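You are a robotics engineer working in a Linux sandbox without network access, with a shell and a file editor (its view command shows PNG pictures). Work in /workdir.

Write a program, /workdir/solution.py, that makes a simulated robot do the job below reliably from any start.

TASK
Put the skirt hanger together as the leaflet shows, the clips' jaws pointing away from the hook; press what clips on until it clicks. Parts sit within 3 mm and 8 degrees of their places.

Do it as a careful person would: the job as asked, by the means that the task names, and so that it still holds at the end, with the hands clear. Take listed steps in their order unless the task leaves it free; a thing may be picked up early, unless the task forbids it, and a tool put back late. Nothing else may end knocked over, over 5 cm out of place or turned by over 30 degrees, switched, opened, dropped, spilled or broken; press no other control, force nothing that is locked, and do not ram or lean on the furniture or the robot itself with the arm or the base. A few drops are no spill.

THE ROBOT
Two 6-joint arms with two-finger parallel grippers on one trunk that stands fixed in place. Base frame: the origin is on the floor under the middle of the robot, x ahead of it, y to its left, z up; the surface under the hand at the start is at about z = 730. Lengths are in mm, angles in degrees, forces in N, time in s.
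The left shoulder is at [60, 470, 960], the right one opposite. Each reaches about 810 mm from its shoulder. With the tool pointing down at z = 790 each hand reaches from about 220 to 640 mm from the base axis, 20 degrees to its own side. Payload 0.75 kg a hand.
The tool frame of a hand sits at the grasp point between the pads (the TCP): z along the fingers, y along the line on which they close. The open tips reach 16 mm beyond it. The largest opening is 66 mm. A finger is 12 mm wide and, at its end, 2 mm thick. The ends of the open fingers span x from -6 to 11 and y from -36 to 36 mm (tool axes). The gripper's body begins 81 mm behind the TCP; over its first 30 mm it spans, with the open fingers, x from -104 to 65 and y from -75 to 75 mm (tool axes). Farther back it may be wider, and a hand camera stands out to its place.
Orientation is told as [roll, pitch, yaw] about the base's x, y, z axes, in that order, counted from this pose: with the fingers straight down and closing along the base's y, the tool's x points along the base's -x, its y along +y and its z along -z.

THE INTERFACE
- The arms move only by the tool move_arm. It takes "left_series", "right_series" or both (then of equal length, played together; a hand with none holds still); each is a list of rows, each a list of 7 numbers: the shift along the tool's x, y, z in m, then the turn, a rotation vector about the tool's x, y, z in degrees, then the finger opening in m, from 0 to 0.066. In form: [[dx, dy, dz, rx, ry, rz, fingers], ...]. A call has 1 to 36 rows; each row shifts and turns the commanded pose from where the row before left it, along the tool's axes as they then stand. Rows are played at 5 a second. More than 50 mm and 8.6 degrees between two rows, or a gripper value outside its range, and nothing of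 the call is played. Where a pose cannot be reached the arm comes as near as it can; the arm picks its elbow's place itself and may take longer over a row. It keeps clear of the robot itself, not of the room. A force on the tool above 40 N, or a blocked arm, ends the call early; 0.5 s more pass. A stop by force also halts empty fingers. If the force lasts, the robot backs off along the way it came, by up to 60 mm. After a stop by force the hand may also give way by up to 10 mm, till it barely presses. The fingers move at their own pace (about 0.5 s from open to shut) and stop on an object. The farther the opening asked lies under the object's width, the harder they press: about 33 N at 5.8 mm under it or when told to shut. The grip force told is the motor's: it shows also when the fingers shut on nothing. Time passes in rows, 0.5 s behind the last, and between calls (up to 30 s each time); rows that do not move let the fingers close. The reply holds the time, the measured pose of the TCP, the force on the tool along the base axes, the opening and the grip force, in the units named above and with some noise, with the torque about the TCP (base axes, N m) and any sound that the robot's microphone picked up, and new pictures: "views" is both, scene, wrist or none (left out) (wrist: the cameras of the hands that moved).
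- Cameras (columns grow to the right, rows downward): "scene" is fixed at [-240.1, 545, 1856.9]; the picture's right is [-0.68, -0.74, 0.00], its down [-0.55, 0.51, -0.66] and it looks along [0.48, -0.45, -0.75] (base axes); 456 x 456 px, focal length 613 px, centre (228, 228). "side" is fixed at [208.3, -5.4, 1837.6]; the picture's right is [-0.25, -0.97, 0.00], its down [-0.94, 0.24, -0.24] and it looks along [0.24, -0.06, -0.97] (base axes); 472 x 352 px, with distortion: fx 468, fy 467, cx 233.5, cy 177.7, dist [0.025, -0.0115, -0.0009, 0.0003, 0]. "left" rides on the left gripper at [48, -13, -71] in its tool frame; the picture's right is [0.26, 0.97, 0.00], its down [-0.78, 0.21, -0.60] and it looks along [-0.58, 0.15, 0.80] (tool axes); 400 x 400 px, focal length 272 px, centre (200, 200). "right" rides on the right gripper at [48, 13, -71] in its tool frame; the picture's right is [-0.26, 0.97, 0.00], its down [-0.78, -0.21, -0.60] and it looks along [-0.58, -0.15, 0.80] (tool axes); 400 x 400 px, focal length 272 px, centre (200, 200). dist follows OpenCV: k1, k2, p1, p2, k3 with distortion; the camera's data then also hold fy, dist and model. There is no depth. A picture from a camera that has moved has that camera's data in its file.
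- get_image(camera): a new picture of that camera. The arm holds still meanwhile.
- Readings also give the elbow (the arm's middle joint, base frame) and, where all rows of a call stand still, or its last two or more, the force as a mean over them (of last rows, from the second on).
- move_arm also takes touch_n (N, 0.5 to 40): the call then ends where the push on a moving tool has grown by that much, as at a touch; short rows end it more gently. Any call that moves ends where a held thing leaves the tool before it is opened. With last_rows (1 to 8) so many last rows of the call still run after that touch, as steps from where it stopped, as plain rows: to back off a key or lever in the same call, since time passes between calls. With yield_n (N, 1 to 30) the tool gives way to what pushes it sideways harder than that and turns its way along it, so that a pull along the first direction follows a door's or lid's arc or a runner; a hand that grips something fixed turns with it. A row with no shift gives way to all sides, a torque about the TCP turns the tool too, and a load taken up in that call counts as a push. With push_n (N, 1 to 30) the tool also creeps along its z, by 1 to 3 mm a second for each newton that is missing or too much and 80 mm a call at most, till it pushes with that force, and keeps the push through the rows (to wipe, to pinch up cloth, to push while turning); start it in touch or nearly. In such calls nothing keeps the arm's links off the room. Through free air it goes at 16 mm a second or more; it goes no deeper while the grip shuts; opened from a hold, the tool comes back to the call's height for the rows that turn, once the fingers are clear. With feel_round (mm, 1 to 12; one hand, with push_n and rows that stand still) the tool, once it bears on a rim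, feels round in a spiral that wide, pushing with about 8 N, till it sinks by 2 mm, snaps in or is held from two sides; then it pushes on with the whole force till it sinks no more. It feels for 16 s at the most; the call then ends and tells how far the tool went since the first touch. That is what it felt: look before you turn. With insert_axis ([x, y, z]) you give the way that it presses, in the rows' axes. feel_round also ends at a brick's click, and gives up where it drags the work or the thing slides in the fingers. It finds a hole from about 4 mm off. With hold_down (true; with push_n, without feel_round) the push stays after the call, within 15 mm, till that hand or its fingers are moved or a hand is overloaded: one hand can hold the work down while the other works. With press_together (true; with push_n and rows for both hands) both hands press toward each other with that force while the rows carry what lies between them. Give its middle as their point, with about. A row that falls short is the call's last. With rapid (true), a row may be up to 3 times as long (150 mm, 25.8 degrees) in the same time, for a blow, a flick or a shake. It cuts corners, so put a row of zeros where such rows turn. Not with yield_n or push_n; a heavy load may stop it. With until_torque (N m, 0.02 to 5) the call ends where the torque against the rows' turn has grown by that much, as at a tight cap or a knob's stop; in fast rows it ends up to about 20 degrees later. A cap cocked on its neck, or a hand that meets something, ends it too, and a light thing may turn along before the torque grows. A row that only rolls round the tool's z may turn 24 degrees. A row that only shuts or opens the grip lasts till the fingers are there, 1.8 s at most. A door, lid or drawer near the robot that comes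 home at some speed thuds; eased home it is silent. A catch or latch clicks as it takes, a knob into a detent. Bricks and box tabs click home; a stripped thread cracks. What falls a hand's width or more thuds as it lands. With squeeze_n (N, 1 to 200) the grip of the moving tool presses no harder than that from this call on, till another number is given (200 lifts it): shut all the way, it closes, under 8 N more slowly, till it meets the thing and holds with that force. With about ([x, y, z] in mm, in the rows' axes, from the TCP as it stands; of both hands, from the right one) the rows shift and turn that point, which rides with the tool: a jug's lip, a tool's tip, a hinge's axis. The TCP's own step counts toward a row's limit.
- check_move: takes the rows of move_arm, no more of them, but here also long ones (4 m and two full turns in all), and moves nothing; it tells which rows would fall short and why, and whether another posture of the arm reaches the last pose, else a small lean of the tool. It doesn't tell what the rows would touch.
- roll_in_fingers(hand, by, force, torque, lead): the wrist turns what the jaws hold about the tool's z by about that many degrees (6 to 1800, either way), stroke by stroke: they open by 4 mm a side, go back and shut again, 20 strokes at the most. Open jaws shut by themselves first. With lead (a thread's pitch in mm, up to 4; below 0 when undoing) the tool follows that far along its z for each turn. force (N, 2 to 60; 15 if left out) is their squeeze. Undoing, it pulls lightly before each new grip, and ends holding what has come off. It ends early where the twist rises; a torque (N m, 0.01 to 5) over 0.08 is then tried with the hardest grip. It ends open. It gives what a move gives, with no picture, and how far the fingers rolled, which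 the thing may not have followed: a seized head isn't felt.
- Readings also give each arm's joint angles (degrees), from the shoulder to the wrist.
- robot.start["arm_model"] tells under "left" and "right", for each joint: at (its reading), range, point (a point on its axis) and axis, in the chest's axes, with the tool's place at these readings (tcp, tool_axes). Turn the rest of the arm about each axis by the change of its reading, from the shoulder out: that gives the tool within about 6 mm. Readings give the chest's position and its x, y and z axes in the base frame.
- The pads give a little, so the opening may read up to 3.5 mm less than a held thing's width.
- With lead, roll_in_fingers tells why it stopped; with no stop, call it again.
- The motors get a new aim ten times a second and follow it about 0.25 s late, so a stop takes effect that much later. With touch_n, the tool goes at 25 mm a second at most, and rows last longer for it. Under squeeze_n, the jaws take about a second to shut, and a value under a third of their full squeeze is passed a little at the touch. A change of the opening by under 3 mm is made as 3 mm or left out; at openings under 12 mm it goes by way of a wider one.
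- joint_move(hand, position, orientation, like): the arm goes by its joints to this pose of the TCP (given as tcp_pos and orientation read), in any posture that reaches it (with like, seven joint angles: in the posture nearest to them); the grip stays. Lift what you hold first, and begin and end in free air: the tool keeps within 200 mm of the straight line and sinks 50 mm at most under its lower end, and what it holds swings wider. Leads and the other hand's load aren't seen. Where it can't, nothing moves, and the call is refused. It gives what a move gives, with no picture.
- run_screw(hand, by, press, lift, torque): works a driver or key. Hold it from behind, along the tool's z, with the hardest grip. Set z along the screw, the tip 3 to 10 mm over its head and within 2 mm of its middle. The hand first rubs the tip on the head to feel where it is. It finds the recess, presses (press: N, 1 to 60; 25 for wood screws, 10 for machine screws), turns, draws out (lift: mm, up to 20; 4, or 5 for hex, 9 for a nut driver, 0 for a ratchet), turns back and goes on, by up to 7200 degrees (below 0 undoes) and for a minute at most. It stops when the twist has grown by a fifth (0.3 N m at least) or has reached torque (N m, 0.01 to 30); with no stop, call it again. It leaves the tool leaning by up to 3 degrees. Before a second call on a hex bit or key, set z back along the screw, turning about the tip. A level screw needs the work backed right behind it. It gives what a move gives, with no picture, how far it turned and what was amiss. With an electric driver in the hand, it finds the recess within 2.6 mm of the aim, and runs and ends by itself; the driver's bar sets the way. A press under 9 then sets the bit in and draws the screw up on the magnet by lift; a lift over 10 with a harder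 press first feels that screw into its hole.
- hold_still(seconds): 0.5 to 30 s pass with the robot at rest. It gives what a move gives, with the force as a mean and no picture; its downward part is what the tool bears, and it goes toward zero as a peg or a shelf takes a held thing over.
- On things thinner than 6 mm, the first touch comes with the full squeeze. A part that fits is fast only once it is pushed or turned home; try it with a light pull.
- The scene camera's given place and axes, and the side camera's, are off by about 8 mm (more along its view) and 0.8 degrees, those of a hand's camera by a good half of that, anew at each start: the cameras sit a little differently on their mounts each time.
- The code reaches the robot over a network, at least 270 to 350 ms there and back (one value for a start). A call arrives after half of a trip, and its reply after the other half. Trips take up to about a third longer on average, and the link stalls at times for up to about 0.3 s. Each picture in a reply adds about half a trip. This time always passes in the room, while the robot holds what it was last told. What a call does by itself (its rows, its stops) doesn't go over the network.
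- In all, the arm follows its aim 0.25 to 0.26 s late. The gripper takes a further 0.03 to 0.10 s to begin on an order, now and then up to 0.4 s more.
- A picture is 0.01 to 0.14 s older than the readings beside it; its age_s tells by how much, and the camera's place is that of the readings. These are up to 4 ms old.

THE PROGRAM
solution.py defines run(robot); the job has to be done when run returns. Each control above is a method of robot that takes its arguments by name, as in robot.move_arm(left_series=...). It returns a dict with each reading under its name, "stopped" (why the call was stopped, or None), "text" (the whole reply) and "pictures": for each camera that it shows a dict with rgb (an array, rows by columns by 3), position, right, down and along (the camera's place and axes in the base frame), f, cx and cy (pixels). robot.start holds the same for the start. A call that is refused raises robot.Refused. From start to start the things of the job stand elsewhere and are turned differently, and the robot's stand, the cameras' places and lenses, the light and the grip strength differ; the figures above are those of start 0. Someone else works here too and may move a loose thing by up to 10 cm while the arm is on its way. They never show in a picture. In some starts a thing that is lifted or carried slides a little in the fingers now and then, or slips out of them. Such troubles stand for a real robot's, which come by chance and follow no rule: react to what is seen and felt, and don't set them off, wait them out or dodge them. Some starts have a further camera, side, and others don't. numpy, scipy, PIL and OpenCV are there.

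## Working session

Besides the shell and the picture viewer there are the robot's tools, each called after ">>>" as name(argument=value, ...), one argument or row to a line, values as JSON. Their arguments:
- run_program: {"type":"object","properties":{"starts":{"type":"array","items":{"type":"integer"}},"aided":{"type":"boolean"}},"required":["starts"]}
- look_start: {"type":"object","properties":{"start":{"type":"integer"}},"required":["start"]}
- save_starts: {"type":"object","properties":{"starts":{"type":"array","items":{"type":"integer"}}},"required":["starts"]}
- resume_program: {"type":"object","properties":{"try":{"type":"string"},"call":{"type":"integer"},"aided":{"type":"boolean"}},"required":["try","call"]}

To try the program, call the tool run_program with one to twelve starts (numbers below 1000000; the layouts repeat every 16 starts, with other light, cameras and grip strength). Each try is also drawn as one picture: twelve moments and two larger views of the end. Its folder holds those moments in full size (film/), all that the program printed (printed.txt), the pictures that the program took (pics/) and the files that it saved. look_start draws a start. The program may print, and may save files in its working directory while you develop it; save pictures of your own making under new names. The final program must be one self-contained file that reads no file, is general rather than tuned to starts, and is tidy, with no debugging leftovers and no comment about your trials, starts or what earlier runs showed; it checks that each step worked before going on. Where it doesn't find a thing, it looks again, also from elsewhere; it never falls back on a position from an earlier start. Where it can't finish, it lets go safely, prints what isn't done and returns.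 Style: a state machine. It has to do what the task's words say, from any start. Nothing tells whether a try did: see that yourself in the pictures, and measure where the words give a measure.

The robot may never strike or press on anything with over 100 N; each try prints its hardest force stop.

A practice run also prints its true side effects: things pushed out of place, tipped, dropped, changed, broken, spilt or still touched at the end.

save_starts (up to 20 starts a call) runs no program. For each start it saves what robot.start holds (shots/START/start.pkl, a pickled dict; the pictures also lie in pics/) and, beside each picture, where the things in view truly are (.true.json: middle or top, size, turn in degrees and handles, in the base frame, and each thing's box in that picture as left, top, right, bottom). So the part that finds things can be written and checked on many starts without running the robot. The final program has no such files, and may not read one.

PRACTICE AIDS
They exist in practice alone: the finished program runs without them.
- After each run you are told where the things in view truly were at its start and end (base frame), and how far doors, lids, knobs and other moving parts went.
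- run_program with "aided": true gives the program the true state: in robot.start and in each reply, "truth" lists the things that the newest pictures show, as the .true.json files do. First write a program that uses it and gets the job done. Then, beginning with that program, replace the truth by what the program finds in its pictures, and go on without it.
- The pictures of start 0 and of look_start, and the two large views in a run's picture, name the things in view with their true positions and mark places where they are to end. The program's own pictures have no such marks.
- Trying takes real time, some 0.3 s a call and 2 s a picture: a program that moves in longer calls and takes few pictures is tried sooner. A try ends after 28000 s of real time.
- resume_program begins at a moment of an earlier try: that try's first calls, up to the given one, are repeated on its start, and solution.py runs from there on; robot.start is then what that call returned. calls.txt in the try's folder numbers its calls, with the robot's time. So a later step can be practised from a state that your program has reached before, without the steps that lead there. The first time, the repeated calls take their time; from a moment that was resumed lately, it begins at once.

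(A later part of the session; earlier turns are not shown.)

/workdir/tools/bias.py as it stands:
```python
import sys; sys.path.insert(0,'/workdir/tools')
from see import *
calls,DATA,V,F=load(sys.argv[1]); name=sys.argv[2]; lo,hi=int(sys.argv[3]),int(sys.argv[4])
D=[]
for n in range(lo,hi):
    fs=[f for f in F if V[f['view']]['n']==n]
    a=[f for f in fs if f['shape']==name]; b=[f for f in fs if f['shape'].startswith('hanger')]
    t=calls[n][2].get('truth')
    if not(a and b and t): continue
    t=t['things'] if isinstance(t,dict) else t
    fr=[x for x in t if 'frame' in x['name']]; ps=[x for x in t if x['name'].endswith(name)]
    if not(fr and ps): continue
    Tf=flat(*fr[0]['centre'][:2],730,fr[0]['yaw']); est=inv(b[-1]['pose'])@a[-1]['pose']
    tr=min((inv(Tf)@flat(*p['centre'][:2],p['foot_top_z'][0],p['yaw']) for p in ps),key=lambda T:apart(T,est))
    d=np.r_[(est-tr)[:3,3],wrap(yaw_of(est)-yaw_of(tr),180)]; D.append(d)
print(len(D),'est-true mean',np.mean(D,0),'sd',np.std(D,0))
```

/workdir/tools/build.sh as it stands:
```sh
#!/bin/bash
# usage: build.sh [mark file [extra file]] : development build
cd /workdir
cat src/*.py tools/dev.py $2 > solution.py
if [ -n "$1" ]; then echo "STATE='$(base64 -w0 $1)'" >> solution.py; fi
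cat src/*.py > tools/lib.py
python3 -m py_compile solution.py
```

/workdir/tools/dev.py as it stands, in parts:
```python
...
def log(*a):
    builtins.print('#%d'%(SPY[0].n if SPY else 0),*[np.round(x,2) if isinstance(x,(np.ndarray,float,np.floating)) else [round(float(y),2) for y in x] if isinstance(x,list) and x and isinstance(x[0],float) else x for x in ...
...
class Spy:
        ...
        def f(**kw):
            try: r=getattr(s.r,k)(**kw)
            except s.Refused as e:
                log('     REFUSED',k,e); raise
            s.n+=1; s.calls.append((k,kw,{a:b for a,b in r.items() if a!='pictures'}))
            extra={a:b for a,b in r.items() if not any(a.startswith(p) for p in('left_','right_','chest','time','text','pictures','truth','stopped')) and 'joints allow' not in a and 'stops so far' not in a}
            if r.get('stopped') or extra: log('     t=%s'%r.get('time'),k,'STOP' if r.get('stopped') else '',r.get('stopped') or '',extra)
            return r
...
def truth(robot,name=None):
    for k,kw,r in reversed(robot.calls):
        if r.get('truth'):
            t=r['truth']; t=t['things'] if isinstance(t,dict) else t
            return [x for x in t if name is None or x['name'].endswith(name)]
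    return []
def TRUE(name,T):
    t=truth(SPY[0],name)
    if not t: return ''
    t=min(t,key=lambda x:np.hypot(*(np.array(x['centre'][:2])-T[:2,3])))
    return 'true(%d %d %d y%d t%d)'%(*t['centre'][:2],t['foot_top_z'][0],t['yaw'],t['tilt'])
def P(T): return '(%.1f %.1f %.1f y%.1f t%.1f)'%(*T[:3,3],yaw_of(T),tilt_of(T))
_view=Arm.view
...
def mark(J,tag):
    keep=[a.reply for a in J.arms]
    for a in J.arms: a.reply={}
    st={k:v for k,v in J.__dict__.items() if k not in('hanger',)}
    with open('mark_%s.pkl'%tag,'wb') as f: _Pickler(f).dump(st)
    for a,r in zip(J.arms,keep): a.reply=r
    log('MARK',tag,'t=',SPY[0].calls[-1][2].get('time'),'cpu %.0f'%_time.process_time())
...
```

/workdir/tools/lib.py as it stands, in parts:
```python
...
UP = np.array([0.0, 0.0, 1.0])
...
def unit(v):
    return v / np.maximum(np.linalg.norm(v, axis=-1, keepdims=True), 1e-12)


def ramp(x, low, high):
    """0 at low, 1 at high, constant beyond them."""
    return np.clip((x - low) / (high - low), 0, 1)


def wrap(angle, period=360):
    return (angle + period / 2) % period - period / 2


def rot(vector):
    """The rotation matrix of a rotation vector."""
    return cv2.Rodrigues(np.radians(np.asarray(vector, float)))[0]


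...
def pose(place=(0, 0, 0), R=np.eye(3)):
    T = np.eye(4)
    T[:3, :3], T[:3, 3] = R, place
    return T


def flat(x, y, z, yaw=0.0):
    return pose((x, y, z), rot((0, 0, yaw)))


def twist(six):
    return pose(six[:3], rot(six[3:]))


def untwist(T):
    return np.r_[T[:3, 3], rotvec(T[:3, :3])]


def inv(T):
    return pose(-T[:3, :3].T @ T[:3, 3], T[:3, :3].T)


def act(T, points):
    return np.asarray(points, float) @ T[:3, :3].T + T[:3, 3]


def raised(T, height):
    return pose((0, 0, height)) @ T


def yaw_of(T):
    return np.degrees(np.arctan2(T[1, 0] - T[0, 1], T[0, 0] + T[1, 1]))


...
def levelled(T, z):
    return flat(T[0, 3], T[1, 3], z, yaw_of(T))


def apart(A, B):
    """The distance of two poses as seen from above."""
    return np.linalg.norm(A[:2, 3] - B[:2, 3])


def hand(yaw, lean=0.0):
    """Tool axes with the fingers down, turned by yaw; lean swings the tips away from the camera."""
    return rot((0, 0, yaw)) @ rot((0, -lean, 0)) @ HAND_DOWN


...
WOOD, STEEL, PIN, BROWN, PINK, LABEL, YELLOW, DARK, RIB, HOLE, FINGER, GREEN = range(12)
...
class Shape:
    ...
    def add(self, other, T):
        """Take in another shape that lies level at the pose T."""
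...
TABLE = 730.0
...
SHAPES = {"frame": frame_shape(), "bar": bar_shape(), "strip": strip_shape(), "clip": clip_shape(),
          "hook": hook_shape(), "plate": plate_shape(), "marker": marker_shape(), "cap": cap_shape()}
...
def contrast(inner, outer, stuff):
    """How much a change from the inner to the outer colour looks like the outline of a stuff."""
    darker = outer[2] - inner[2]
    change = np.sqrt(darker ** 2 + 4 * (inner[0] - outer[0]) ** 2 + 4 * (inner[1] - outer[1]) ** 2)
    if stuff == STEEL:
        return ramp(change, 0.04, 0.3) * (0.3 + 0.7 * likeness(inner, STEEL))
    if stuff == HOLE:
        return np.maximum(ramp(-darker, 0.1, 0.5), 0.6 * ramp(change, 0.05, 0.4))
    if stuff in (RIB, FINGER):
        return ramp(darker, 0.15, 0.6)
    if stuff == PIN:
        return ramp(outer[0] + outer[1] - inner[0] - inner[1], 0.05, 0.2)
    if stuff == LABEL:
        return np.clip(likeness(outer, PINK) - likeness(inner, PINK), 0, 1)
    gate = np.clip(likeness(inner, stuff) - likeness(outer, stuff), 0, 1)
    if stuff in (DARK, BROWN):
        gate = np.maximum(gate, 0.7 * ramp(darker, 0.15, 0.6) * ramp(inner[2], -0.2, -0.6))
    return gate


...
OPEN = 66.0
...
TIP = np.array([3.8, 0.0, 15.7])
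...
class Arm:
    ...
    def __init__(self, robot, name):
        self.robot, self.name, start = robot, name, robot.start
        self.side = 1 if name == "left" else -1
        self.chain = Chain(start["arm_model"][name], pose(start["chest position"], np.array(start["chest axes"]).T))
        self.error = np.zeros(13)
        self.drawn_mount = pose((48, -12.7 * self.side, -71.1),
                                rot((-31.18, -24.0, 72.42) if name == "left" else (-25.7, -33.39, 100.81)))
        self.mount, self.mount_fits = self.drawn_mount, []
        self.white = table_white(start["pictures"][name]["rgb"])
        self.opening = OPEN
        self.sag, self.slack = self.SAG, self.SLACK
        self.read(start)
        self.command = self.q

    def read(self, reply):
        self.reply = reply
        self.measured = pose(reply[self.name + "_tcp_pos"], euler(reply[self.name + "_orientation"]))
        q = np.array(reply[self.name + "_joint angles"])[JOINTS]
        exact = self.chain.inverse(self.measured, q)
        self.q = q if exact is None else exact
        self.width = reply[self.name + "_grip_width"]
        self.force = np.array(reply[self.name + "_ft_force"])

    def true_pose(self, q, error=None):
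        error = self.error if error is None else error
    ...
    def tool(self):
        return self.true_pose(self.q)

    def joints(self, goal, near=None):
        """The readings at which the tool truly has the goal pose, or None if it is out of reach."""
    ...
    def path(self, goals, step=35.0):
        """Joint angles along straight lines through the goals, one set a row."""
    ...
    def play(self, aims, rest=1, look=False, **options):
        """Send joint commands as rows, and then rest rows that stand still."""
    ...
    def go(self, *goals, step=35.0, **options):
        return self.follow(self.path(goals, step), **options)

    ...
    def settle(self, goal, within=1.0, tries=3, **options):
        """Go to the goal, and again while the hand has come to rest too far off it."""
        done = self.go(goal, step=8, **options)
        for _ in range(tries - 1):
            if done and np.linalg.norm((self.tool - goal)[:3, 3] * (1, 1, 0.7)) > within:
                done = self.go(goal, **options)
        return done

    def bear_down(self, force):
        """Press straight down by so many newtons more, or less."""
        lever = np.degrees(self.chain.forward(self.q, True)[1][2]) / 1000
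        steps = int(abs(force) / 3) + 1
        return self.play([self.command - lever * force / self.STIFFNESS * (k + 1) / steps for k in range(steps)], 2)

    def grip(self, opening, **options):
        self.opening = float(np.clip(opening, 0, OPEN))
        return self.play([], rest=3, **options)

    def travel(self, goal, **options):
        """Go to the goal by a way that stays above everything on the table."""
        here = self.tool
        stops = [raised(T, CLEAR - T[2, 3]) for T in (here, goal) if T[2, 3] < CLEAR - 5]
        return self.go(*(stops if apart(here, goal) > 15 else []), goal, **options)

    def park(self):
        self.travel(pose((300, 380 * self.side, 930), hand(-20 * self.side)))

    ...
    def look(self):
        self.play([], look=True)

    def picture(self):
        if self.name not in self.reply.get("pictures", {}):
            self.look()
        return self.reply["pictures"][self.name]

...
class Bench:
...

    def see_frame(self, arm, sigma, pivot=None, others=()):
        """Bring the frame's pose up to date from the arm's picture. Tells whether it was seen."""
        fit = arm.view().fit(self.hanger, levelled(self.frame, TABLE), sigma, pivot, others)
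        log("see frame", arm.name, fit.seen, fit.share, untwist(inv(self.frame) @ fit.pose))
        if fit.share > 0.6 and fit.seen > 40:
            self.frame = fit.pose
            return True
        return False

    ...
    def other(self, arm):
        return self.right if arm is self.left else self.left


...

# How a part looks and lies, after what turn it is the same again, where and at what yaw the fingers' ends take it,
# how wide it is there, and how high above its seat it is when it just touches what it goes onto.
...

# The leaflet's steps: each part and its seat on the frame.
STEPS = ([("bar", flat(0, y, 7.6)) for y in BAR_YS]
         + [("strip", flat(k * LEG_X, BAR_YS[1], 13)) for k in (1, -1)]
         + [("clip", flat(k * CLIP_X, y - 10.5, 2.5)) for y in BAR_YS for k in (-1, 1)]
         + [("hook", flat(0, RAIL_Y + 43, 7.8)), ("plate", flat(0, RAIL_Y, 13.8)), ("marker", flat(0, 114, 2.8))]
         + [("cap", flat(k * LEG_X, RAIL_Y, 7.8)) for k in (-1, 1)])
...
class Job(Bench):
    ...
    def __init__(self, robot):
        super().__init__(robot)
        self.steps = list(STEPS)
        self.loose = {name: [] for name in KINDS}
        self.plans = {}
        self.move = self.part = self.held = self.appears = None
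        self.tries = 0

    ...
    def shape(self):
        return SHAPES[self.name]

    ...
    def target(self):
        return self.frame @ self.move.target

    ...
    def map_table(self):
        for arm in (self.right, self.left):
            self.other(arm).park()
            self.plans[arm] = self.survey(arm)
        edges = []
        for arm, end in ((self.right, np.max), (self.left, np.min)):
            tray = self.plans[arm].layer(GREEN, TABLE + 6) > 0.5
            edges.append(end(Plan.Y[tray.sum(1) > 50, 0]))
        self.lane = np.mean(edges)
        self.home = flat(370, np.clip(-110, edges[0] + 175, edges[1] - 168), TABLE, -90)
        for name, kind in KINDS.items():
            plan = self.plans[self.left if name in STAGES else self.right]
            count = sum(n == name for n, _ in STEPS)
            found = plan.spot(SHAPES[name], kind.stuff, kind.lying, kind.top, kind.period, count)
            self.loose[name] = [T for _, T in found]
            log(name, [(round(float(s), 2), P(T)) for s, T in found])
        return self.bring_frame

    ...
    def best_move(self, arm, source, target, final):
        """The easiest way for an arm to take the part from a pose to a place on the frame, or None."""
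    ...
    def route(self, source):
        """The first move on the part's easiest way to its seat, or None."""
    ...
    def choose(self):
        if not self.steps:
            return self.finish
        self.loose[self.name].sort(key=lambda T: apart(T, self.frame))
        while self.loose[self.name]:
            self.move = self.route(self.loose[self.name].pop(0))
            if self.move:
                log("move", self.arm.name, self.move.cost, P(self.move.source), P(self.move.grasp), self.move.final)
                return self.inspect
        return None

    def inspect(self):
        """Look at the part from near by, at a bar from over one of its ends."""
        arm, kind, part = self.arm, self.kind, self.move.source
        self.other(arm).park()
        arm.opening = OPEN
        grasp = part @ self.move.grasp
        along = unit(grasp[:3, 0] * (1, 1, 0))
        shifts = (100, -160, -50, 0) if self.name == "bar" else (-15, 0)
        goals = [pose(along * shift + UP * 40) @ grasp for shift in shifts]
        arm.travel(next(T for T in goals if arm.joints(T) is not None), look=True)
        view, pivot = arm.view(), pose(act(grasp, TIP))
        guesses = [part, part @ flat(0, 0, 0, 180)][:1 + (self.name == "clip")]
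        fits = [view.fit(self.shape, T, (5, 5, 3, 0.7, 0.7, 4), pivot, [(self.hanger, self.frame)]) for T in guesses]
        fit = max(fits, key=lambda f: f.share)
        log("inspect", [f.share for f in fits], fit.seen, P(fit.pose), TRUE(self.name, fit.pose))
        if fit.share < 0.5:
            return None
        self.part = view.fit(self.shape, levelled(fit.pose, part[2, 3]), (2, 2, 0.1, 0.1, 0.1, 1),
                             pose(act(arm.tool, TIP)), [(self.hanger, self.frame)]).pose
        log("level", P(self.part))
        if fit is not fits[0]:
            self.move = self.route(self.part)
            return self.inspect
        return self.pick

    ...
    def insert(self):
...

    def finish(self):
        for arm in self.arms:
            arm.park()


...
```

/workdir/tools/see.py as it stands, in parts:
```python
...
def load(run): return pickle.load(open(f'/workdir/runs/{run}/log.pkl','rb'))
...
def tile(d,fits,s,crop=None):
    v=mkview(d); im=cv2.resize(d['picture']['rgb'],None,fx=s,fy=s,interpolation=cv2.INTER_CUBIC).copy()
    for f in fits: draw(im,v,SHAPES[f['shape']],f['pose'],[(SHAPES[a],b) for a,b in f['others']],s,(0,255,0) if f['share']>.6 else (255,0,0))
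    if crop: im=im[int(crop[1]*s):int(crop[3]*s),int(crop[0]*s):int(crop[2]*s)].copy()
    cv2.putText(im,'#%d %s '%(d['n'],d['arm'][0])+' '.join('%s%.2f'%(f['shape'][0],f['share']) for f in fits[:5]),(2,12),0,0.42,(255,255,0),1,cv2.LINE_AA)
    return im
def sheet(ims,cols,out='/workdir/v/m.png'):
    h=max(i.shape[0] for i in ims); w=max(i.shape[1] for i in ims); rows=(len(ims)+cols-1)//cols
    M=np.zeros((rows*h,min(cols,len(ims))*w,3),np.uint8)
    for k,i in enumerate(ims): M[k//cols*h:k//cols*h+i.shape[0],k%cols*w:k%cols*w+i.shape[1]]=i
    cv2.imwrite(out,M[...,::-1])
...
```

```bash
cd /workdir && python3 tools/bias.py 023_start0 bar 120 155; python3 tools/bias.py 023_start0 bar 158 211; python3 tools/bias.py 023_start2 strip 203 215; python3 tools/bias.py 023_start2 strip 215 302; python3 tools/bias.py 023_start3 strip 192 198;  python3 tools/bias.py 023_start3 strip 215 222; python3 tools/bias.py 023_start3 strip 222 298; sed -n '/^#115/,/^#127/p' runs/023_start0/out.txt | cut -c1-120;  sed -n '/^#198/,/^#218/p' runs/023_start2/out.txt | cut -c1-120; sed -n '/^#209/,/^#221/p' runs/023_start3/out.txt | cut -c1-120; cat > /tmp/b.py <<'EOF'
import sys; sys.path.insert(0,'/workdir/tools')
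from see import *
ims=[]
for run,n in (('023_start0',126),('023_start2',199),('023_start2',213),('023_start3',220)):
    calls,DATA,V,F=load(run)
    ks=[k for k,d in enumerate(V) if d['n']==n]
    ims.append(tile(V[ks[-1]],[f for f in F if f['view'] in ks][-2:],1.8))
sheet(ims,2)
EOF
python3 /tmp/b.py
```

```text
10 est-true mean [-4.74  0.46 -1.53 -0.65] sd [0.46 0.3  0.61 0.33]
17 est-true mean [-5.53  0.6  -1.08 -0.5 ] sd [0.4  0.47 1.61 0.3 ]
3 est-true mean [ 0.49  0.97  0.81 -0.1 ] sd [0.3  0.2  0.23 0.22]
27 est-true mean [-0.31  0.77  1.01 -0.05] sd [0.41 0.69 0.44 0.31]
2 est-true mean [ 0.07 -0.48  0.63 -0.22] sd [0.22 0.45 0.73 0.2 ]
3 est-true mean [-0.82  0.4   2.17 -0.74] sd [0.06 0.15 0.06 0.35]
20 est-true mean [-1.11  1.16  1.24 -0.6 ] sd [0.43 0.46 0.42 0.31]
#115 inspect [0.92] 313.28 (319.1 -91.2 736.4 y-90.2 t0.2) true(330 -93 738 y89 t0)
#115 level (319.0 -92.1 737.5 y-90.2 t0.1)
#115 STATE pick bar
#116 hover 0.88 236.34 (318.7 -92.1 737.4 y-90.2 t0.1) true(330 -93 738 y89 t0)
#120 at [-0.72 -0.36 -0.99  0.11 -0.14  0.13] [0.2 0.2 1.9]
#121 grip 10.9 [-1.7 -4.6  2.8]
#121 in hand 0.7 [ 0.   -0.04 -0.02 -0.01 -0.01 -0.06]
#121 appears [-1.5   0.25 -1.47 -0.11 -0.06  0.02]
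#122 STATE carry bar
#123 held 0.79 161.91 [-0.51 -0.11  0.45 -0.01 -0.44  0.11] 10.9
#123 see frame right 187.44 0.84 [ 3.99  2.41 -0.09 -0.08 -0.03  0.06]
#123 STATE insert bar
#126 held 0.76 160.7 [-0.56 -0.08  0.39 -0.01 -0.36  0.09] 10.9
#126 see frame right 152.01 0.91 [0.23 0.23 0.03 0.03 0.01 0.  ]
#126 hover [-0.4  -0.19 15.88  0.01  0.03  0.09]
#127 probe [ 0.57 -0.1  13.15  0.13 -0.08  0.17] [-4.5 -5.2 12.6]
#198 inspect [0.86] 253.46 (350.7 10.3 743.0 y-89.2 t2.0) true(344 20 744 y-88 t0)
#198 level (351.1 10.5 743.0 y-89.2 t0.0)
#198 STATE pick strip
#199 hover 0.8 276.19 (351.2 10.5 743.0 y-89.4 t0.1) true(344 20 744 y-88 t0)
#205 at [-0.6   0.83  1.26 -0.26  0.11  0.38] [ 6.5 11.   0.7]
#206 grip 16.8 [4.8 6.5 0.3]
#206 in hand 0.67 [0.52 0.8  0.01 0.01 0.01 0.47]
#206 appears [-0.52 -2.46  1.71  0.06 -0.04  0.02]
#207 STATE carry strip
#208 held 0.79 162.04 [-0.22  0.02  0.09  0.04  0.11  0.07] 16.8
#208 see frame right 199.42 0.95 [-4.13 -1.29  0.1   0.01  0.01  0.1 ]
#208 STATE insert strip
#211 held 0.8 161.88 [-0.41  0.    0.14  0.01  0.2   0.14] 16.8
#211 see frame right 185.57 0.91 [ 0.    0.14  0.01  0.03 -0.01 -0.02]
#211 hover [-0.33 -1.51 11.19 -0.13  0.08  0.3 ]
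#213 held 0.8 161.78 [-0.46 -0.01  0.2   0.01  0.16  0.16] 16.8
#213 see frame right 177.44 0.92 [-0.19 -0.14 -0.1   0.01 -0.02 -0.02]
#213 hover [ 0.25  0.39 11.03 -0.04 -0.01  0.01]
#214 probe [0.61 0.28 6.79 0.27 0.18 0.02] [-0.4 -0.9 16.9]
#215 STATE insert strip
#217 held 0.79 161.38 [-0.43 -0.02  0.18  0.02  0.65  0.22] 16.8
#217 SLID
#217 see frame right 178.25 0.92 [ 0.24  0.52 -0.05 -0.   -0.01 -0.09]
#217 hover [-0.03  0.24 10.16 -0.58 -0.02 -0.22]
#218 probe [-0.8   0.16  6.57  0.14 -0.07 -0.13] [-1.9 -0.8 18.2]
#209 inspect [0.83] 243.39 (453.0 353.8 744.5 y-90.0 t1.2) true(450 356 743 y-90 t0)
#209 level (454.6 353.8 743.0 y-90.0 t0.0)
#209 STATE pick strip
#210 hover 0.72 275.73 (455.6 354.4 743.0 y-90.0 t0.0) true(450 356 743 y-90 t0)
#212 at [-0.91 -0.23 -0.12 -0.06  0.01  0.25] [-4.8  0.5  1.2]
#213 grip 16.8 [-2.5  0.1  2.7]
#213 in hand 0.62 [-0.53  1.27  0.01  0.02  0.01  0.2 ]
#213 appears [ 0.42 -3.12  1.75  0.67  0.35 -0.13]
#214 STATE carry strip
#215 held 0.84 184.2 [ 0.58 -0.23 -0.95 -0.16  0.55 -0.08] 16.8
#215 SLID
#215 see frame left 200.6 0.81 [ 0.4   1.11  0.76  0.02 -0.02  0.23]
#215 STATE insert strip
#218 held 0.83 185.79 [-0.02  0.02  0.04  0.09 -0.04  0.02] 16.8
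#218 see frame left 195.43 0.76 [-0.01  0.38  0.03  0.   -0.01  0.12]
#218 hover [-1.32 -0.41  9.45  0.04  0.37  0.01]
#220 held 0.79 185.78 [ 0.    0.   -0.02  0.09  0.02  0.02] 16.8
#220 see frame left 196.43 0.77 [ 0.08 -0.18 -0.01  0.    0.   -0.04]
#220 hover [-0.2  -0.36 10.48 -0.06  0.16  0.34]
#221 probe [-0.15  0.18  7.19 -0.05  0.06  0.45] [-2.2  2.  10.7]
```

View /workdir/v/m.png

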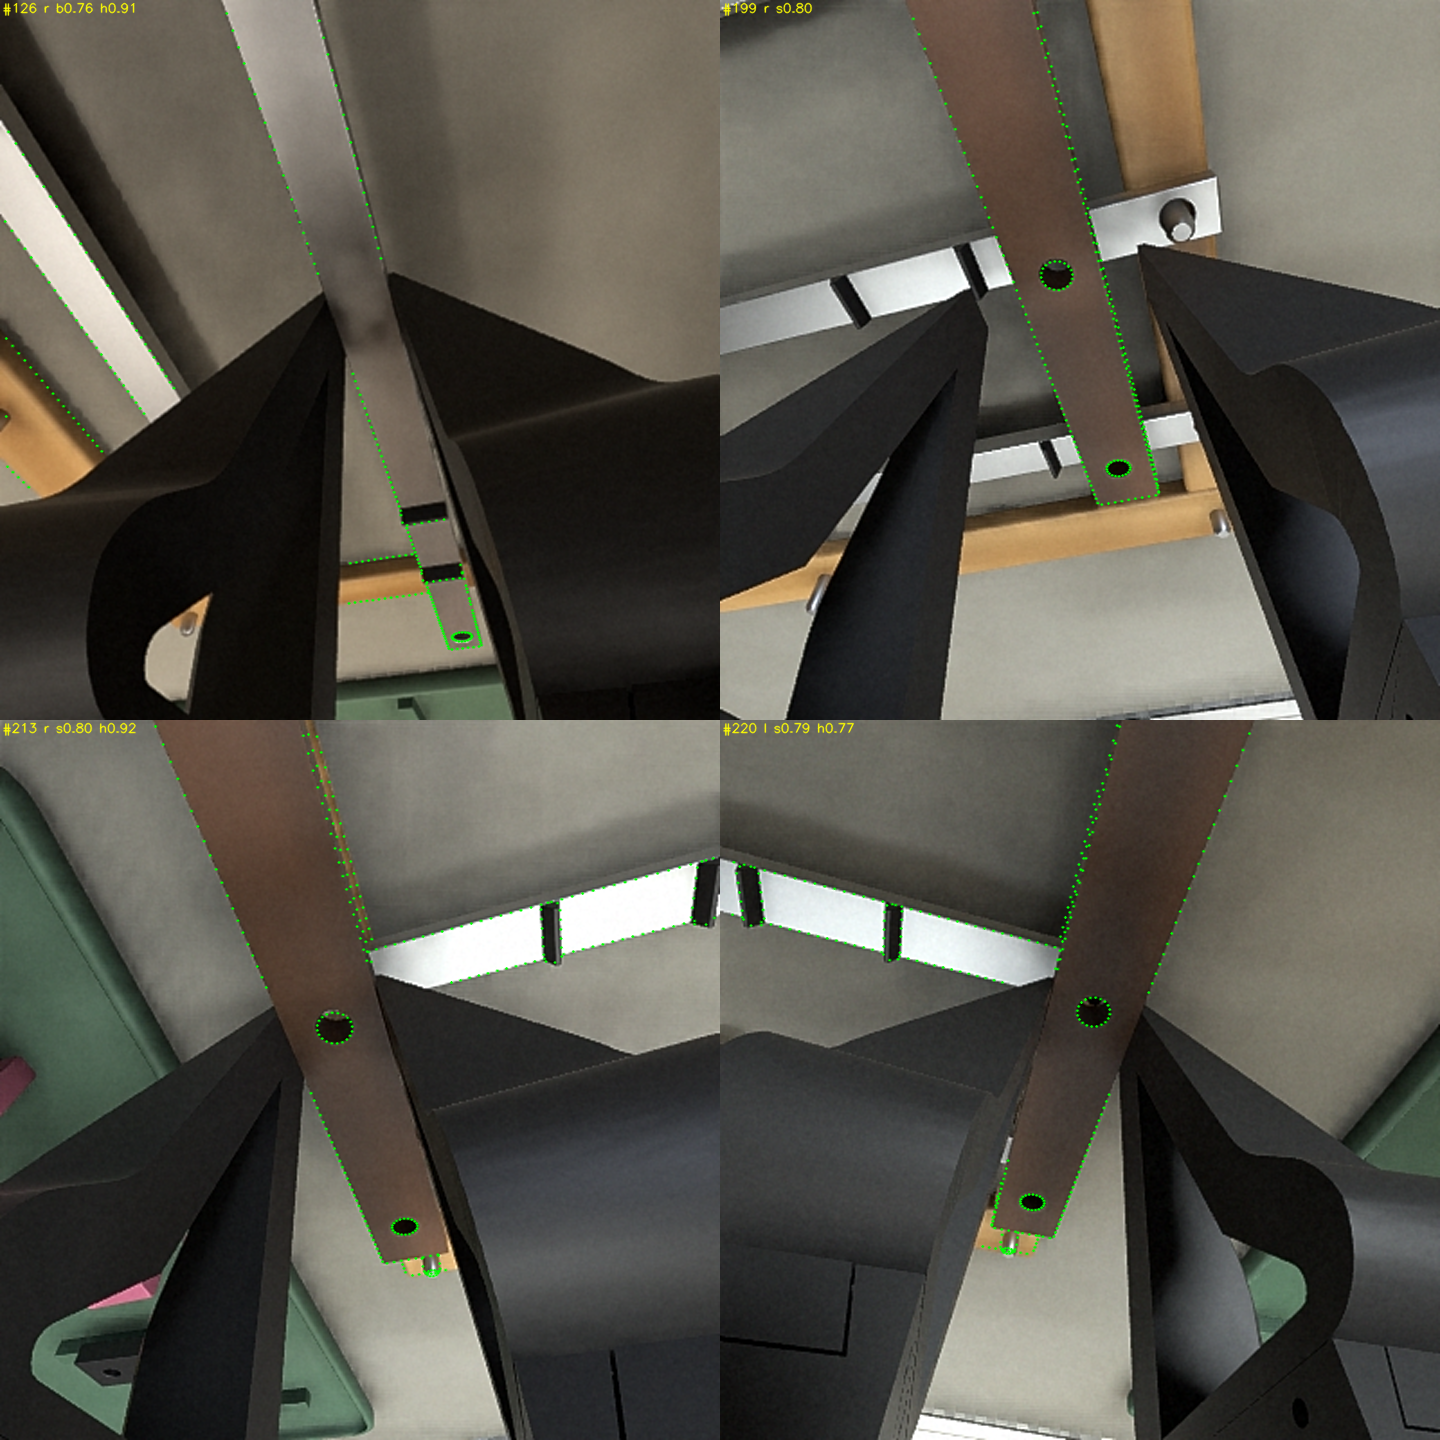

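```bash
cd /workdir && python3 - <<'EOF'
p='src/d_vision.py'; s=open(p).read()
s=s.replace('''        return ramp(outer[0] + outer[1] - inner[0] - inner[1], 0.05, 0.2)
''','''        return np.maximum(ramp(outer[0] + outer[1] - inner[0] - inner[1], 0.05, 0.2), ramp(darker, 0.3, 0.8))
''')
open(p,'w').write(s)

p='src/f_bench.py'; s=open(p).read()
s=s.replace('''    def see_frame(self, arm, sigma, pivot=None, others=()):
        """Bring the frame's pose up to date from the arm's picture. Tells whether it was seen."""
        fit = arm.view().fit(self.hanger, levelled(self.frame, TABLE), sigma, pivot, others)
''','''    def see_frame(self, arm, sigma, pivot=None, others=(), shape=None):
        """Bring the frame's pose up to date from the arm's picture. Tells whether it was seen."""
        fit = arm.view().fit(shape or self.hanger, levelled(self.frame, TABLE), sigma, pivot, others)
''')
open(p,'w').write(s)

p='src/g_job.py'; s=open(p).read()
a=s.index('# How a part looks'); b=s.index("# The leaflet's steps")
s=s[:a]+'''# stuff, lying, top: what a part looks like, at what height it is laid out, and how tall it is.
# period: the turn after which it is the same again.
# point, yaw, width: where and how turned the fingers' ends take it, and how wide it is there.
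# ahead: how far the hand moves toward its camera's side to look straight down on what has to fit.
# aside: how far the hand moves sideways to see the seat past the held part.
# rim: how high above its seat the part is when it just touches what it goes onto.
Kind = namedtuple("Kind", "stuff lying top period point yaw width ahead aside rim clicks")
KINDS = {"bar": Kind(STEEL, 743, 5.4, 180, (0, 0, -1.5), 0, 11.8, 106, 18, 13.1, False),
         "strip": Kind(BROWN, 743, 8.8, 180, (0, 0, 2.5), 90, 18, -28, 22, 7.4, True),
         "clip": Kind(PINK, 735, 18, 360, (0, 0.75, 9), 0, 47.3, -20, 0, 10.5, True),
         "hook": Kind(DARK, 743, 6, 360, (0, -43, 1.5), 90, 54, -28, 0, 13.4, True),
         "plate": Kind(BROWN, 735, 8.6, 180, (0, 0, 2.5), 0, 23.8, -16, 25, 7.4, True),
         "marker": Kind(YELLOW, 735, 15.9, 180, (0, 0, 7), 90, 25.4, -22, 0, 11, True),
         "cap": Kind(DARK, 735, 12.8, 30, (0, 0, 5), 0, 17.8, -25, 0, 7.8, True)}

'''+s[b:]
a=s.index('    def inspect(self)'); b=s.index('    def finish(self)')
s=s[:a]+'''    def lookout(self, tool, aside=0.0):
        """The tool's pose shifted so that the camera looks straight down on the part's place, as far as it reaches."""
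        along = unit(tool[:3, 0] * (1, 1, 0))
        ahead = self.kind.ahead + 0.9 * (tool[:3, 2] @ along) * 110
        goals = (pose(along * shift - np.cross(along, UP) * aside * -self.arm.side) @ tool
                 for shift in (ahead, 0.6 * ahead, 0))
        return next((T for T in goals if self.arm.joints(T) is not None), tool)

    def inspect(self):
        """Find the part's exact pose from near by."""
        arm, part = self.arm, self.move.source
        self.other(arm).park()
        arm.opening = OPEN
        for attempt in range(3):
            arm.travel(self.lookout(raised(part @ self.move.grasp, 32)), look=True)
            view, pivot, others = arm.view(), pose(act(part, self.kind.point)), [(self.hanger, self.frame)]
            guesses = [part, part @ flat(0, 0, 0, 180)][:1 + (self.name == "clip")]
            fits = [view.fit(self.shape, T, (5, 5, 3, 0.7, 0.7, 4), pivot, others) for T in guesses]
            fit = max(fits, key=lambda f: f.share)
            log("inspect", [f.share for f in fits], fit.seen, P(fit.pose), TRUE(self.name, fit.pose))
            if fit.share < 0.55:
                return self.search
            if fit is not fits[0]:
                self.loose[self.name].append(levelled(fit.pose, part[2, 3]))
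                return self.choose
            near = apart(fit.pose, part) < 6
            part = view.fit(self.shape, levelled(fit.pose, part[2, 3]), (2, 2, 0.1, 0.1, 0.1, 1),
                            pose(act(arm.tool, (30, 0, 45))), others).pose
            log("level", P(part))
            if near:
                break
        self.part = part
        return self.pick

    def pick(self):
        arm, kind, grasp = self.arm, self.kind, self.move.grasp
        goal = self.part @ grasp
        arm.opening = min(OPEN, kind.width + 15)
        arm.go(raised(goal, 25), step=20)
        arm.settle(raised(goal, kind.top - kind.point[2] + 4), 1.5)
        arm.settle(goal, 1.3, free=False)
        log("at", untwist(inv(goal) @ arm.tool), arm.force)
        arm.grip(0, look=True)
        log("grip", arm.width, arm.force)
        if abs(arm.width - kind.width) > 3.5:
            self.let_go(12)
            return self.search
        off = untwist(pose(-TIP) @ inv(arm.tool) @ goal @ pose(TIP))
        part = arm.tool @ pose(TIP) @ twist(off * (1, 0, 1, 0, 1, 0)) @ pose(-TIP) @ inv(grasp)
        self.appears = inv(arm.tool) @ part
        for _ in range(2):
            self.appears = inv(arm.tool) @ self.fit_held().pose
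        sideways = untwist(pose(-TIP) @ self.appears @ inv(part) @ arm.tool @ pose(TIP))
        log("appears", sideways)
        self.held = inv(arm.tool) @ part
        self.taken = self.held, self.appears
        arm.go(raised(arm.tool, 25), step=10, free=False)
        self.tries = 0
        return self.carry

    def fit_held(self, slack=1.0):
        arm = self.arm
        return arm.view().fit(self.shape, arm.tool @ self.appears, np.array((1.5, 0.5, 1.5, 0.4, 1.5, 0.5)) * slack,
                              arm.tool @ pose(TIP))

    def see_held(self):
        """Tells whether the part is in the hand, and takes note of how far it has slid since it was taken."""
        arm = self.arm
        fit = self.fit_held()
        if fit.share < 0.6:
            fit = max(fit, self.fit_held(4), key=lambda f: f.share)
        if fit.share < 0.45 or arm.width < self.kind.width - 4:
            return False
        self.appears = inv(arm.tool) @ fit.pose
        sight = pose(TIP - 3 * UP, rot((0, -27, 0)))
        slide = untwist(inv(sight) @ self.appears @ inv(self.taken[1]) @ sight)
        log("held", fit.share, fit.seen, slide, arm.width)
        slide *= np.abs(slide) > (0.7, 0.7, 2, 1.5, 0.8, 1)
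        if slide.any():
            log("SLID", slide)
        self.held = sight @ twist(slide) @ inv(sight) @ self.taken[0]
        return True

    def search(self):
        """Look for the part, first where it was last, then all over the table."""
        self.setbacks += 1
        if self.setbacks > 30:
            return None
        return None

    # ------------------------------------------------------------------------ putting it in its place

    def over_target(self, height, offset=np.eye(4)):
        return raised(self.target @ offset, height) @ inv(self.held)

    def standing(self):
        """The held part's pose in its seat's frame, taken at the fingers."""
        point = pose((*self.kind.point[:2], 0))
        return untwist(inv(self.target @ point) @ self.arm.tool @ self.held @ point)

    def dropped(self):
        self.loose[self.name].append(levelled(self.arm.tool @ self.held, TABLE + 5))
        self.let_go(12)
        return self.search

    def carry(self):
        """Bring the part near its place, and look at both."""
        arm = self.arm
        goal = self.lookout(self.over_target(30 - self.move.target[2, 3]), self.kind.aside)
        if self.tries:
            arm.go(raised(arm.tool, goal[2, 3] - arm.tool[2, 3]), goal, step=12, look=True, free=False)
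        else:
            arm.travel(goal, look=True)
        if not self.see_held():
            return self.dropped
        pivot, others = pose(act(arm.tool, (30, 0, 40))), [(self.shape, arm.tool @ self.held)]
        if not self.see_frame(arm, (4, 4, 0.3, 0.15, 0.15, 1.5), pivot, others):
            return None
        if self.name not in ("clip", "marker"):
            others += [(SHAPES[name], self.frame @ seat) for name, seat in STEPS[:-len(self.steps)]]
            self.see_frame(arm, (1, 1, 0.1, 0.07, 0.07, 0.4), pivot, others, SHAPES["frame"])
        return self.insert if self.move.final else self.hand_over

    def hand_over(self):
        arm = self.arm
        arm.go(self.over_target(30 - self.move.target[2, 3]))
        arm.settle(self.over_target(15), 2)
        arm.go(self.over_target(-1), step=4, free=False)
        log("laid", self.standing())
        self.let_go(12)
        self.move = self.best_move(self.other(arm), self.target, self.steps[0][1], True)
        return self.inspect

    def insert(self):
        """Lower the part onto its seat. Each further try aims a little farther off."""
        arm, kind = self.arm, self.kind
        spread = min(1.3, 0.25 * max(0, self.tries - 1))
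        offset = flat(*self.random.normal(size=2) * spread, 0, self.random.normal() * 0.25 * spread)
        reach = np.ptp(self.shape.points, axis=0).max() / 2
        arm.go(self.over_target(30 - self.move.target[2, 3], offset), step=20)
        for _ in range(6):
            arm.go(self.over_target(kind.rim + 3, offset), step=6)
            miss = self.standing() - untwist(offset)
            if np.hypot(miss[0], miss[1]) + reach * np.radians(abs(miss[5])) < 0.9:
                break
        arm.look()
        log("hover", self.standing(), REL(self.name, self.frame, arm.tool @ self.held))
        arm.go(self.over_target(kind.rim - 6, offset), step=1.5, free=False)
        log("probe", self.standing(), arm.force)
        if self.standing()[2] < kind.rim - 2:
            arm.go(self.over_target(-2, offset), step=2, free=False)
            log("down", self.standing(), arm.force, TRUE(self.name, self.target))
            if self.standing()[2] < 3.5:
                log("IN", self.name, self.tries)
                return self.press
        self.tries += 1
        return self.carry if self.tries < 14 else None

    def press(self):
        arm = self.arm
        command = arm.command
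        for k in range(5 if self.kind.clicks else 1):
            if "snap" in arm.heard or "click" in arm.heard:
                break
            arm.bear_down(6)
            log("press", self.standing(), arm.force)
        arm.play([command])
        self.let_go(7)
        return self.check

    def let_go(self, play):
        arm = self.arm
        arm.grip(arm.width + play)
        arm.go(raised(arm.tool, 20), step=5, free=False)
        arm.opening = OPEN

    def check(self):
        arm = self.arm
        arm.go(self.lookout(raised(self.target @ self.move.grasp, 32)), look=True)
        pivot = pose(act(arm.tool, (30, 0, 45)))
        self.see_frame(arm, (2, 2, 0.3, 0.15, 0.15, 1), pivot, [(self.shape, self.target)])
        fit = arm.view().fit(self.shape, self.target, (2, 2, 2, 1, 1, 2), pivot)
        log("CHECK", self.name, fit.share, untwist(inv(self.target) @ fit.pose), TRUE(self.name, self.target),
            TRUE("frame", self.frame))
        self.hanger.add(self.shape, self.steps.pop(0)[1])
        arm.heard = ""
        mark(self, len(STEPS) - len(self.steps))
        return self.choose

'''+s[b:]
s=s.replace("self.move = self.part = self.held = self.appears = None\n        self.tries = 0","self.move = self.part = self.held = self.appears = self.taken = None\n        self.tries = self.setbacks = 0")
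s=s.replace('''        self.loose[self.name].sort(key=lambda T: apart(T, self.frame))
        while self.loose[self.name]:
            self.move = self.route(self.loose[self.name].pop(0))
''','''        while self.loose[self.name]:
            self.move = self.route(self.loose[self.name].pop())
''')
s=s.replace("self.loose[name] = [T for _, T in found]","self.loose[name] = sorted((T for _, T in found), key=lambda T: -apart(T, self.home))")
open(p,'w').write(s)

p='src/e_arm.py'; s=open(p).read()
s=s.replace('''        self.opening = OPEN
        self.sag''','''        self.opening, self.heard = OPEN, ""
        self.sag''')
s=s.replace('''        self.force = np.array(reply[self.name + "_ft_force"])
''','''        self.force = np.array(reply[self.name + "_ft_force"])
        self.heard += str(reply.get("heard", ""))
''')
open(p,'w').write(s)

p='tools/dev.py'; s=open(p).read()
s=s.replace("def P(T):",'''def REL(name,frame,part):
    fr=truth(SPY[0],'frame'); ps=truth(SPY[0],name)
    if not(fr and ps): return ''
    Tf=flat(*fr[0]['centre'][:2],730,fr[0]['yaw']); est=inv(frame)@part
    tr=min((inv(Tf)@flat(*p['centre'][:2],p['foot_top_z'][0],p['yaw']) for p in ps),key=lambda T:apart(T,est))
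    return 'bias(%.1f %.1f %.1f y%.1f)'%(*(est-tr)[:3,3],wrap(yaw_of(est)-yaw_of(tr),180))
def P(T):''')
open(p,'w').write(s)
EOF
tools/build.sh; cat > /tmp/t.py <<'EOF'
import sys; sys.path.insert(0,'/workdir/tools')
from lib import *
np.set_printoptions(suppress=True,precision=2)
T=pose((0,0,0),hand(0,20)); print(T[:3,:3], act(T,(48,13,-71)), act(T,TIP))
T=pose((0,0,0),hand(0,0)); al=unit(T[:3,0]*(1,1,0)); print(al, np.cross(al,UP), T[:3,1])
print(rot((0,-27,0)))
EOF
python3 /tmp/t.py
```

```text
[[-0.94  0.    0.34]
 [ 0.    1.    0.  ]
 [-0.34  0.   -0.94]] [-69.39  13.    50.3 ] [  1.8    0.   -16.05]
[-1.  0.  0.] [ 0.  1. -0.] [0. 1. 0.]
[[ 0.89  0.   -0.45]
 [ 0.    1.    0.  ]
 [ 0.45  0.    0.89]]
```

```bash
cd /workdir && python3 - <<'EOF'
p='src/g_job.py'; s=open(p).read()
s=s.replace("ahead = self.kind.ahead + 0.9 * (tool[:3, 2] @ along) * 110","ahead = self.kind.ahead - 36 * (tool[:3, 2] @ along)")
s=s.replace("pose(along * shift - np.cross(along, UP) * aside * -self.arm.side)","pose(along * shift + np.cross(along, UP) * aside * self.arm.side)")
s=s.replace('''        sideways = untwist(pose(-TIP) @ self.appears @ inv(part) @ arm.tool @ pose(TIP))
        log("appears", sideways)
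        self.held = inv(arm.tool) @ part
''','''        off = untwist(pose(-TIP) @ self.appears @ inv(part) @ arm.tool @ pose(TIP))
        log("appears", off)
        self.held = flat(*TIP, off[5]) @ pose(-TIP) @ inv(arm.tool) @ part
''')
open(p,'w').write(s)
EOF
tools/build.sh
```

```text
(no output)
```

>>> run_program(
  starts=[0,2,3,8],
  aided=true,
)

```text
start 0: the program ran to its end; ended at 728 s after 353 calls; force stops 0; side effects: hanger clip is still touched; picture: runs/024_start0/film.png
truly, at the start (base frame, mm): hanger frame middle [410.0, -50.0, 741.0], turned -90.0 degrees; clip bar middle [450.0, 180.0, 748.0], turned 0.0 degrees; clip bar middle [450.0, 223.0, 748.0], turned 0.0 degrees; clip bar middle [450.0, 266.0, 748.0], turned 0.0 degrees; side strip middle [450.0, 310.0, 747.0], turned -90.0 degrees; side strip middle [450.0, 356.0, 747.0], turned -90.0 degrees; skirt clip middle [335.0, -321.0, 745.0], turned -86.0 degrees; skirt clip middle [335.0, -394.0, 745.0], turned -95.0 degrees; skirt clip middle [335.0, -470.0, 745.0], turned -88.0 degrees; skirt clip middle [413.0, -321.0, 745.0], turned -86.0 degrees; skirt clip middle [413.0, -394.0, 745.0], turned -95.0 degrees; skirt clip middle [413.0, -470.0, 745.0], turned -88.0 degrees; hanger hook middle [534.0, -340.0, 746.0], turned -90.0 degrees; head plate middle [472.0, -455.0, 739.0], turned -90.0 degrees; size marker middle [523.0, -455.0, 743.0], turned -90.0 degrees; corner cap middle [575.0, -425.0, 742.0], turned 0.0 degrees
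truly, at the end (base frame, mm): hanger frame middle [400.0, -82.0, 741.0], turned -88.0 degrees; clip bar middle [435.0, -81.0, 743.0], turned 92.0 degrees; clip bar middle [375.0, -84.0, 743.0], turned 92.0 degrees; clip bar middle [315.0, -86.0, 743.0], turned 92.0 degrees; side strip middle [380.0, -218.0, 749.0], turned 92.0 degrees; side strip middle [370.0, 52.0, 749.0], turned -88.0 degrees; skirt clip middle [335.0, -321.0, 745.0], turned -86.0 degrees; skirt clip middle [335.0, -394.0, 745.0], turned -95.0 degrees; skirt clip middle [335.0, -470.0, 745.0], turned -88.0 degrees; skirt clip middle [423.0, -6.0, 754.0], turned -82.0 degrees; skirt clip middle [413.0, -394.0, 745.0], turned -95.0 degrees; skirt clip middle [413.0, -470.0, 745.0], turned -88.0 degrees; hanger hook middle [535.0, -340.0, 746.0], turned -90.0 degrees; head plate middle [472.0, -455.0, 739.0], turned -90.0 degrees; size marker middle [523.0, -455.0, 743.0], turned -90.0 degrees; corner cap middle [575.0, -425.0, 742.0], turned 0.0 degrees

start 2: the program ran to its end; ended at 294 s after 96 calls; force stops 0; side effects: hanger bar is still touched; picture: runs/024_start2/film.png
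truly, at the start (base frame, mm): hanger frame middle [418.0, -64.0, 741.0], turned -132.0 degrees; clip bar middle [450.0, 180.0, 748.0], turned 0.0 degrees; clip bar middle [450.0, 223.0, 748.0], turned 0.0 degrees; clip bar middle [450.0, 266.0, 748.0], turned 0.0 degrees; side strip middle [450.0, 310.0, 747.0], turned -90.0 degrees; side strip middle [450.0, 356.0, 747.0], turned -90.0 degrees; skirt clip middle [335.0, -321.0, 745.0], turned -86.0 degrees; skirt clip middle [335.0, -394.0, 745.0], turned -95.0 degrees; skirt clip middle [335.0, -470.0, 745.0], turned -88.0 degrees; skirt clip middle [413.0, -321.0, 745.0], turned -86.0 degrees; skirt clip middle [408.0, -394.0, 745.0], turned -27.0 degrees; skirt clip middle [413.0, -470.0, 745.0], turned -88.0 degrees; hanger hook middle [534.0, -340.0, 746.0], turned -90.0 degrees; head plate middle [472.0, -455.0, 739.0], turned -90.0 degrees; size marker middle [523.0, -455.0, 743.0], turned -90.0 degrees; corner cap middle [563.0, -462.0, 742.0], turned -109.0 degrees
truly, at the end (base frame, mm): hanger frame middle [365.0, -113.0, 741.0], turned -87.0 degrees; clip bar middle [420.0, -202.0, 762.0], turned -89.0 degrees; clip bar middle [450.0, 223.0, 748.0], turned 0.0 degrees; clip bar middle [450.0, 266.0, 748.0], turned 0.0 degrees; side strip middle [450.0, 310.0, 747.0], turned -90.0 degrees; side strip middle [450.0, 356.0, 747.0], turned -90.0 degrees; skirt clip middle [335.0, -321.0, 745.0], turned -86.0 degrees; skirt clip middle [335.0, -394.0, 745.0], turned -95.0 degrees; skirt clip middle [335.0, -470.0, 745.0], turned -88.0 degrees; skirt clip middle [418.0, -358.0, 745.0], turned -92.0 degrees; skirt clip middle [408.0, -396.0, 745.0], turned -26.0 degrees; skirt clip middle [413.0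, -470.0, 745.0], turned -88.0 degrees; hanger hook middle [534.0, -340.0, 746.0], turned -90.0 degrees; head plate middle [472.0, -455.0, 739.0], turned -90.0 degrees; size marker middle [523.0, -455.0, 743.0], turned -90.0 degrees; corner cap middle [563.0, -462.0, 742.0], turned -109.0 degrees

start 3: the program ran to its end; ended at 382 s after 133 calls; force stops 0; side effects: hanger bar is still touched; picture: runs/024_start3/film.png
truly, at the start (base frame, mm): hanger frame middle [399.0, -101.0, 741.0], turned -87.0 degrees; clip bar middle [450.0, 180.0, 748.0], turned 0.0 degrees; clip bar middle [450.0, 223.0, 748.0], turned 0.0 degrees; clip bar middle [450.0, 266.0, 748.0], turned 0.0 degrees; side strip middle [450.0, 310.0, 747.0], turned -90.0 degrees; side strip middle [450.0, 356.0, 747.0], turned -90.0 degrees; skirt clip middle [335.0, -321.0, 745.0], turned -86.0 degrees; skirt clip middle [335.0, -394.0, 745.0], turned -95.0 degrees; skirt clip middle [335.0, -470.0, 745.0], turned -88.0 degrees; skirt clip middle [413.0, -321.0, 745.0], turned -86.0 degrees; skirt clip middle [413.0, -394.0, 745.0], turned -95.0 degrees; skirt clip middle [413.0, -470.0, 745.0], turned -88.0 degrees; hanger hook middle [534.0, -340.0, 746.0], turned -90.0 degrees; head plate middle [472.0, -455.0, 739.0], turned -90.0 degrees; size marker middle [523.0, -455.0, 743.0], turned -90.0 degrees; corner cap middle [575.0, -425.0, 742.0], turned 0.0 degrees
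truly, at the end (base frame, mm): hanger frame middle [372.0, -183.0, 741.0], turned -82.0 degrees; clip bar middle [408.0, -178.0, 743.0], turned -82.0 degrees; clip bar middle [372.0, -204.0, 760.0], turned -91.0 degrees; clip bar middle [450.0, 266.0, 748.0], turned 0.0 degrees; side strip middle [450.0, 310.0, 747.0], turned -90.0 degrees; side strip middle [450.0, 356.0, 747.0], turned -90.0 degrees; skirt clip middle [342.0, -384.0, 745.0], turned -79.0 degrees; skirt clip middle [351.0, -457.0, 745.0], turned -88.0 degrees; skirt clip middle [360.0, -532.0, 745.0], turned -81.0 degrees; skirt clip middle [419.0, -375.0, 745.0], turned -79.0 degrees; skirt clip middle [428.0, -447.0, 745.0], turned -88.0 degrees; skirt clip middle [437.0, -523.0, 745.0], turned -81.0 degrees; hanger hook middle [542.0, -379.0, 746.0], turned -83.0 degrees; head plate middle [494.0, -501.0, 739.0], turned -83.0 degrees; size marker middle [545.0, -495.0, 743.0], turned -83.0 degrees; corner cap middle [593.0, -458.0, 742.0], turned 7.0 degrees

start 8: the program ran to its end; ended at 269 s after 75 calls; force stops 0; side effects: hanger tray a is still touched; hanger bar is still touched; picture: runs/024_start8/film.png
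truly, at the start (base frame, mm): hanger frame middle [399.0, -151.0, 741.0], turned 169.0 degrees; clip bar middle [400.0, 80.0, 748.0], turned 0.0 degrees; clip bar middle [400.0, 123.0, 748.0], turned 0.0 degrees; clip bar middle [400.0, 166.0, 748.0], turned 0.0 degrees; side strip middle [400.0, 210.0, 747.0], turned -90.0 degrees; side strip middle [400.0, 256.0, 747.0], turned -90.0 degrees; skirt clip middle [285.0, -421.0, 745.0], turned -86.0 degrees; skirt clip middle [285.0, -494.0, 745.0], turned -95.0 degrees; skirt clip middle [285.0, -570.0, 745.0], turned -88.0 degrees; skirt clip middle [359.0, -435.0, 745.0], turned 12.0 degrees; skirt clip middle [363.0, -494.0, 745.0], turned -95.0 degrees; skirt clip middle [363.0, -570.0, 745.0], turned -88.0 degrees; hanger hook middle [484.0, -440.0, 746.0], turned -90.0 degrees; head plate middle [422.0, -555.0, 739.0], turned -90.0 degrees; size marker middle [473.0, -555.0, 743.0], turned -90.0 degrees; corner cap middle [525.0, -525.0, 742.0], turned 0.0 degrees
truly, at the end (base frame, mm): hanger frame middle [360.0, -172.0, 741.0], turned -86.0 degrees; clip bar middle [300.0, -123.0, 764.0], turned -91.0 degrees; clip bar middle [251.0, -4.0, 747.0], turned 42.0 degrees; clip bar middle [242.0, 98.0, 748.0], turned 3.0 degrees; side strip middle [241.0, 141.0, 747.0], turned -88.0 degrees; side strip middle [239.0, 187.0, 747.0], turned -88.0 degrees; skirt clip middle [285.0, -421.0, 745.0], turned -86.0 degrees; skirt clip middle [285.0, -494.0, 745.0], turned -95.0 degrees; skirt clip middle [285.0, -570.0, 745.0], turned -88.0 degrees; skirt clip middle [359.0, -435.0, 745.0], turned 12.0 degrees; skirt clip middle [363.0, -494.0, 745.0], turned -95.0 degrees; skirt clip middle [363.0, -570.0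, 745.0], turned -88.0 degrees; hanger hook middle [484.0, -440.0, 746.0], turned -90.0 degrees; head plate middle [422.0, -555.0, 739.0], turned -90.0 degrees; size marker middle [473.0, -555.0, 743.0], turned -90.0 degrees; corner cap middle [525.0, -525.0, 742.0], turned 0.0 degrees
```

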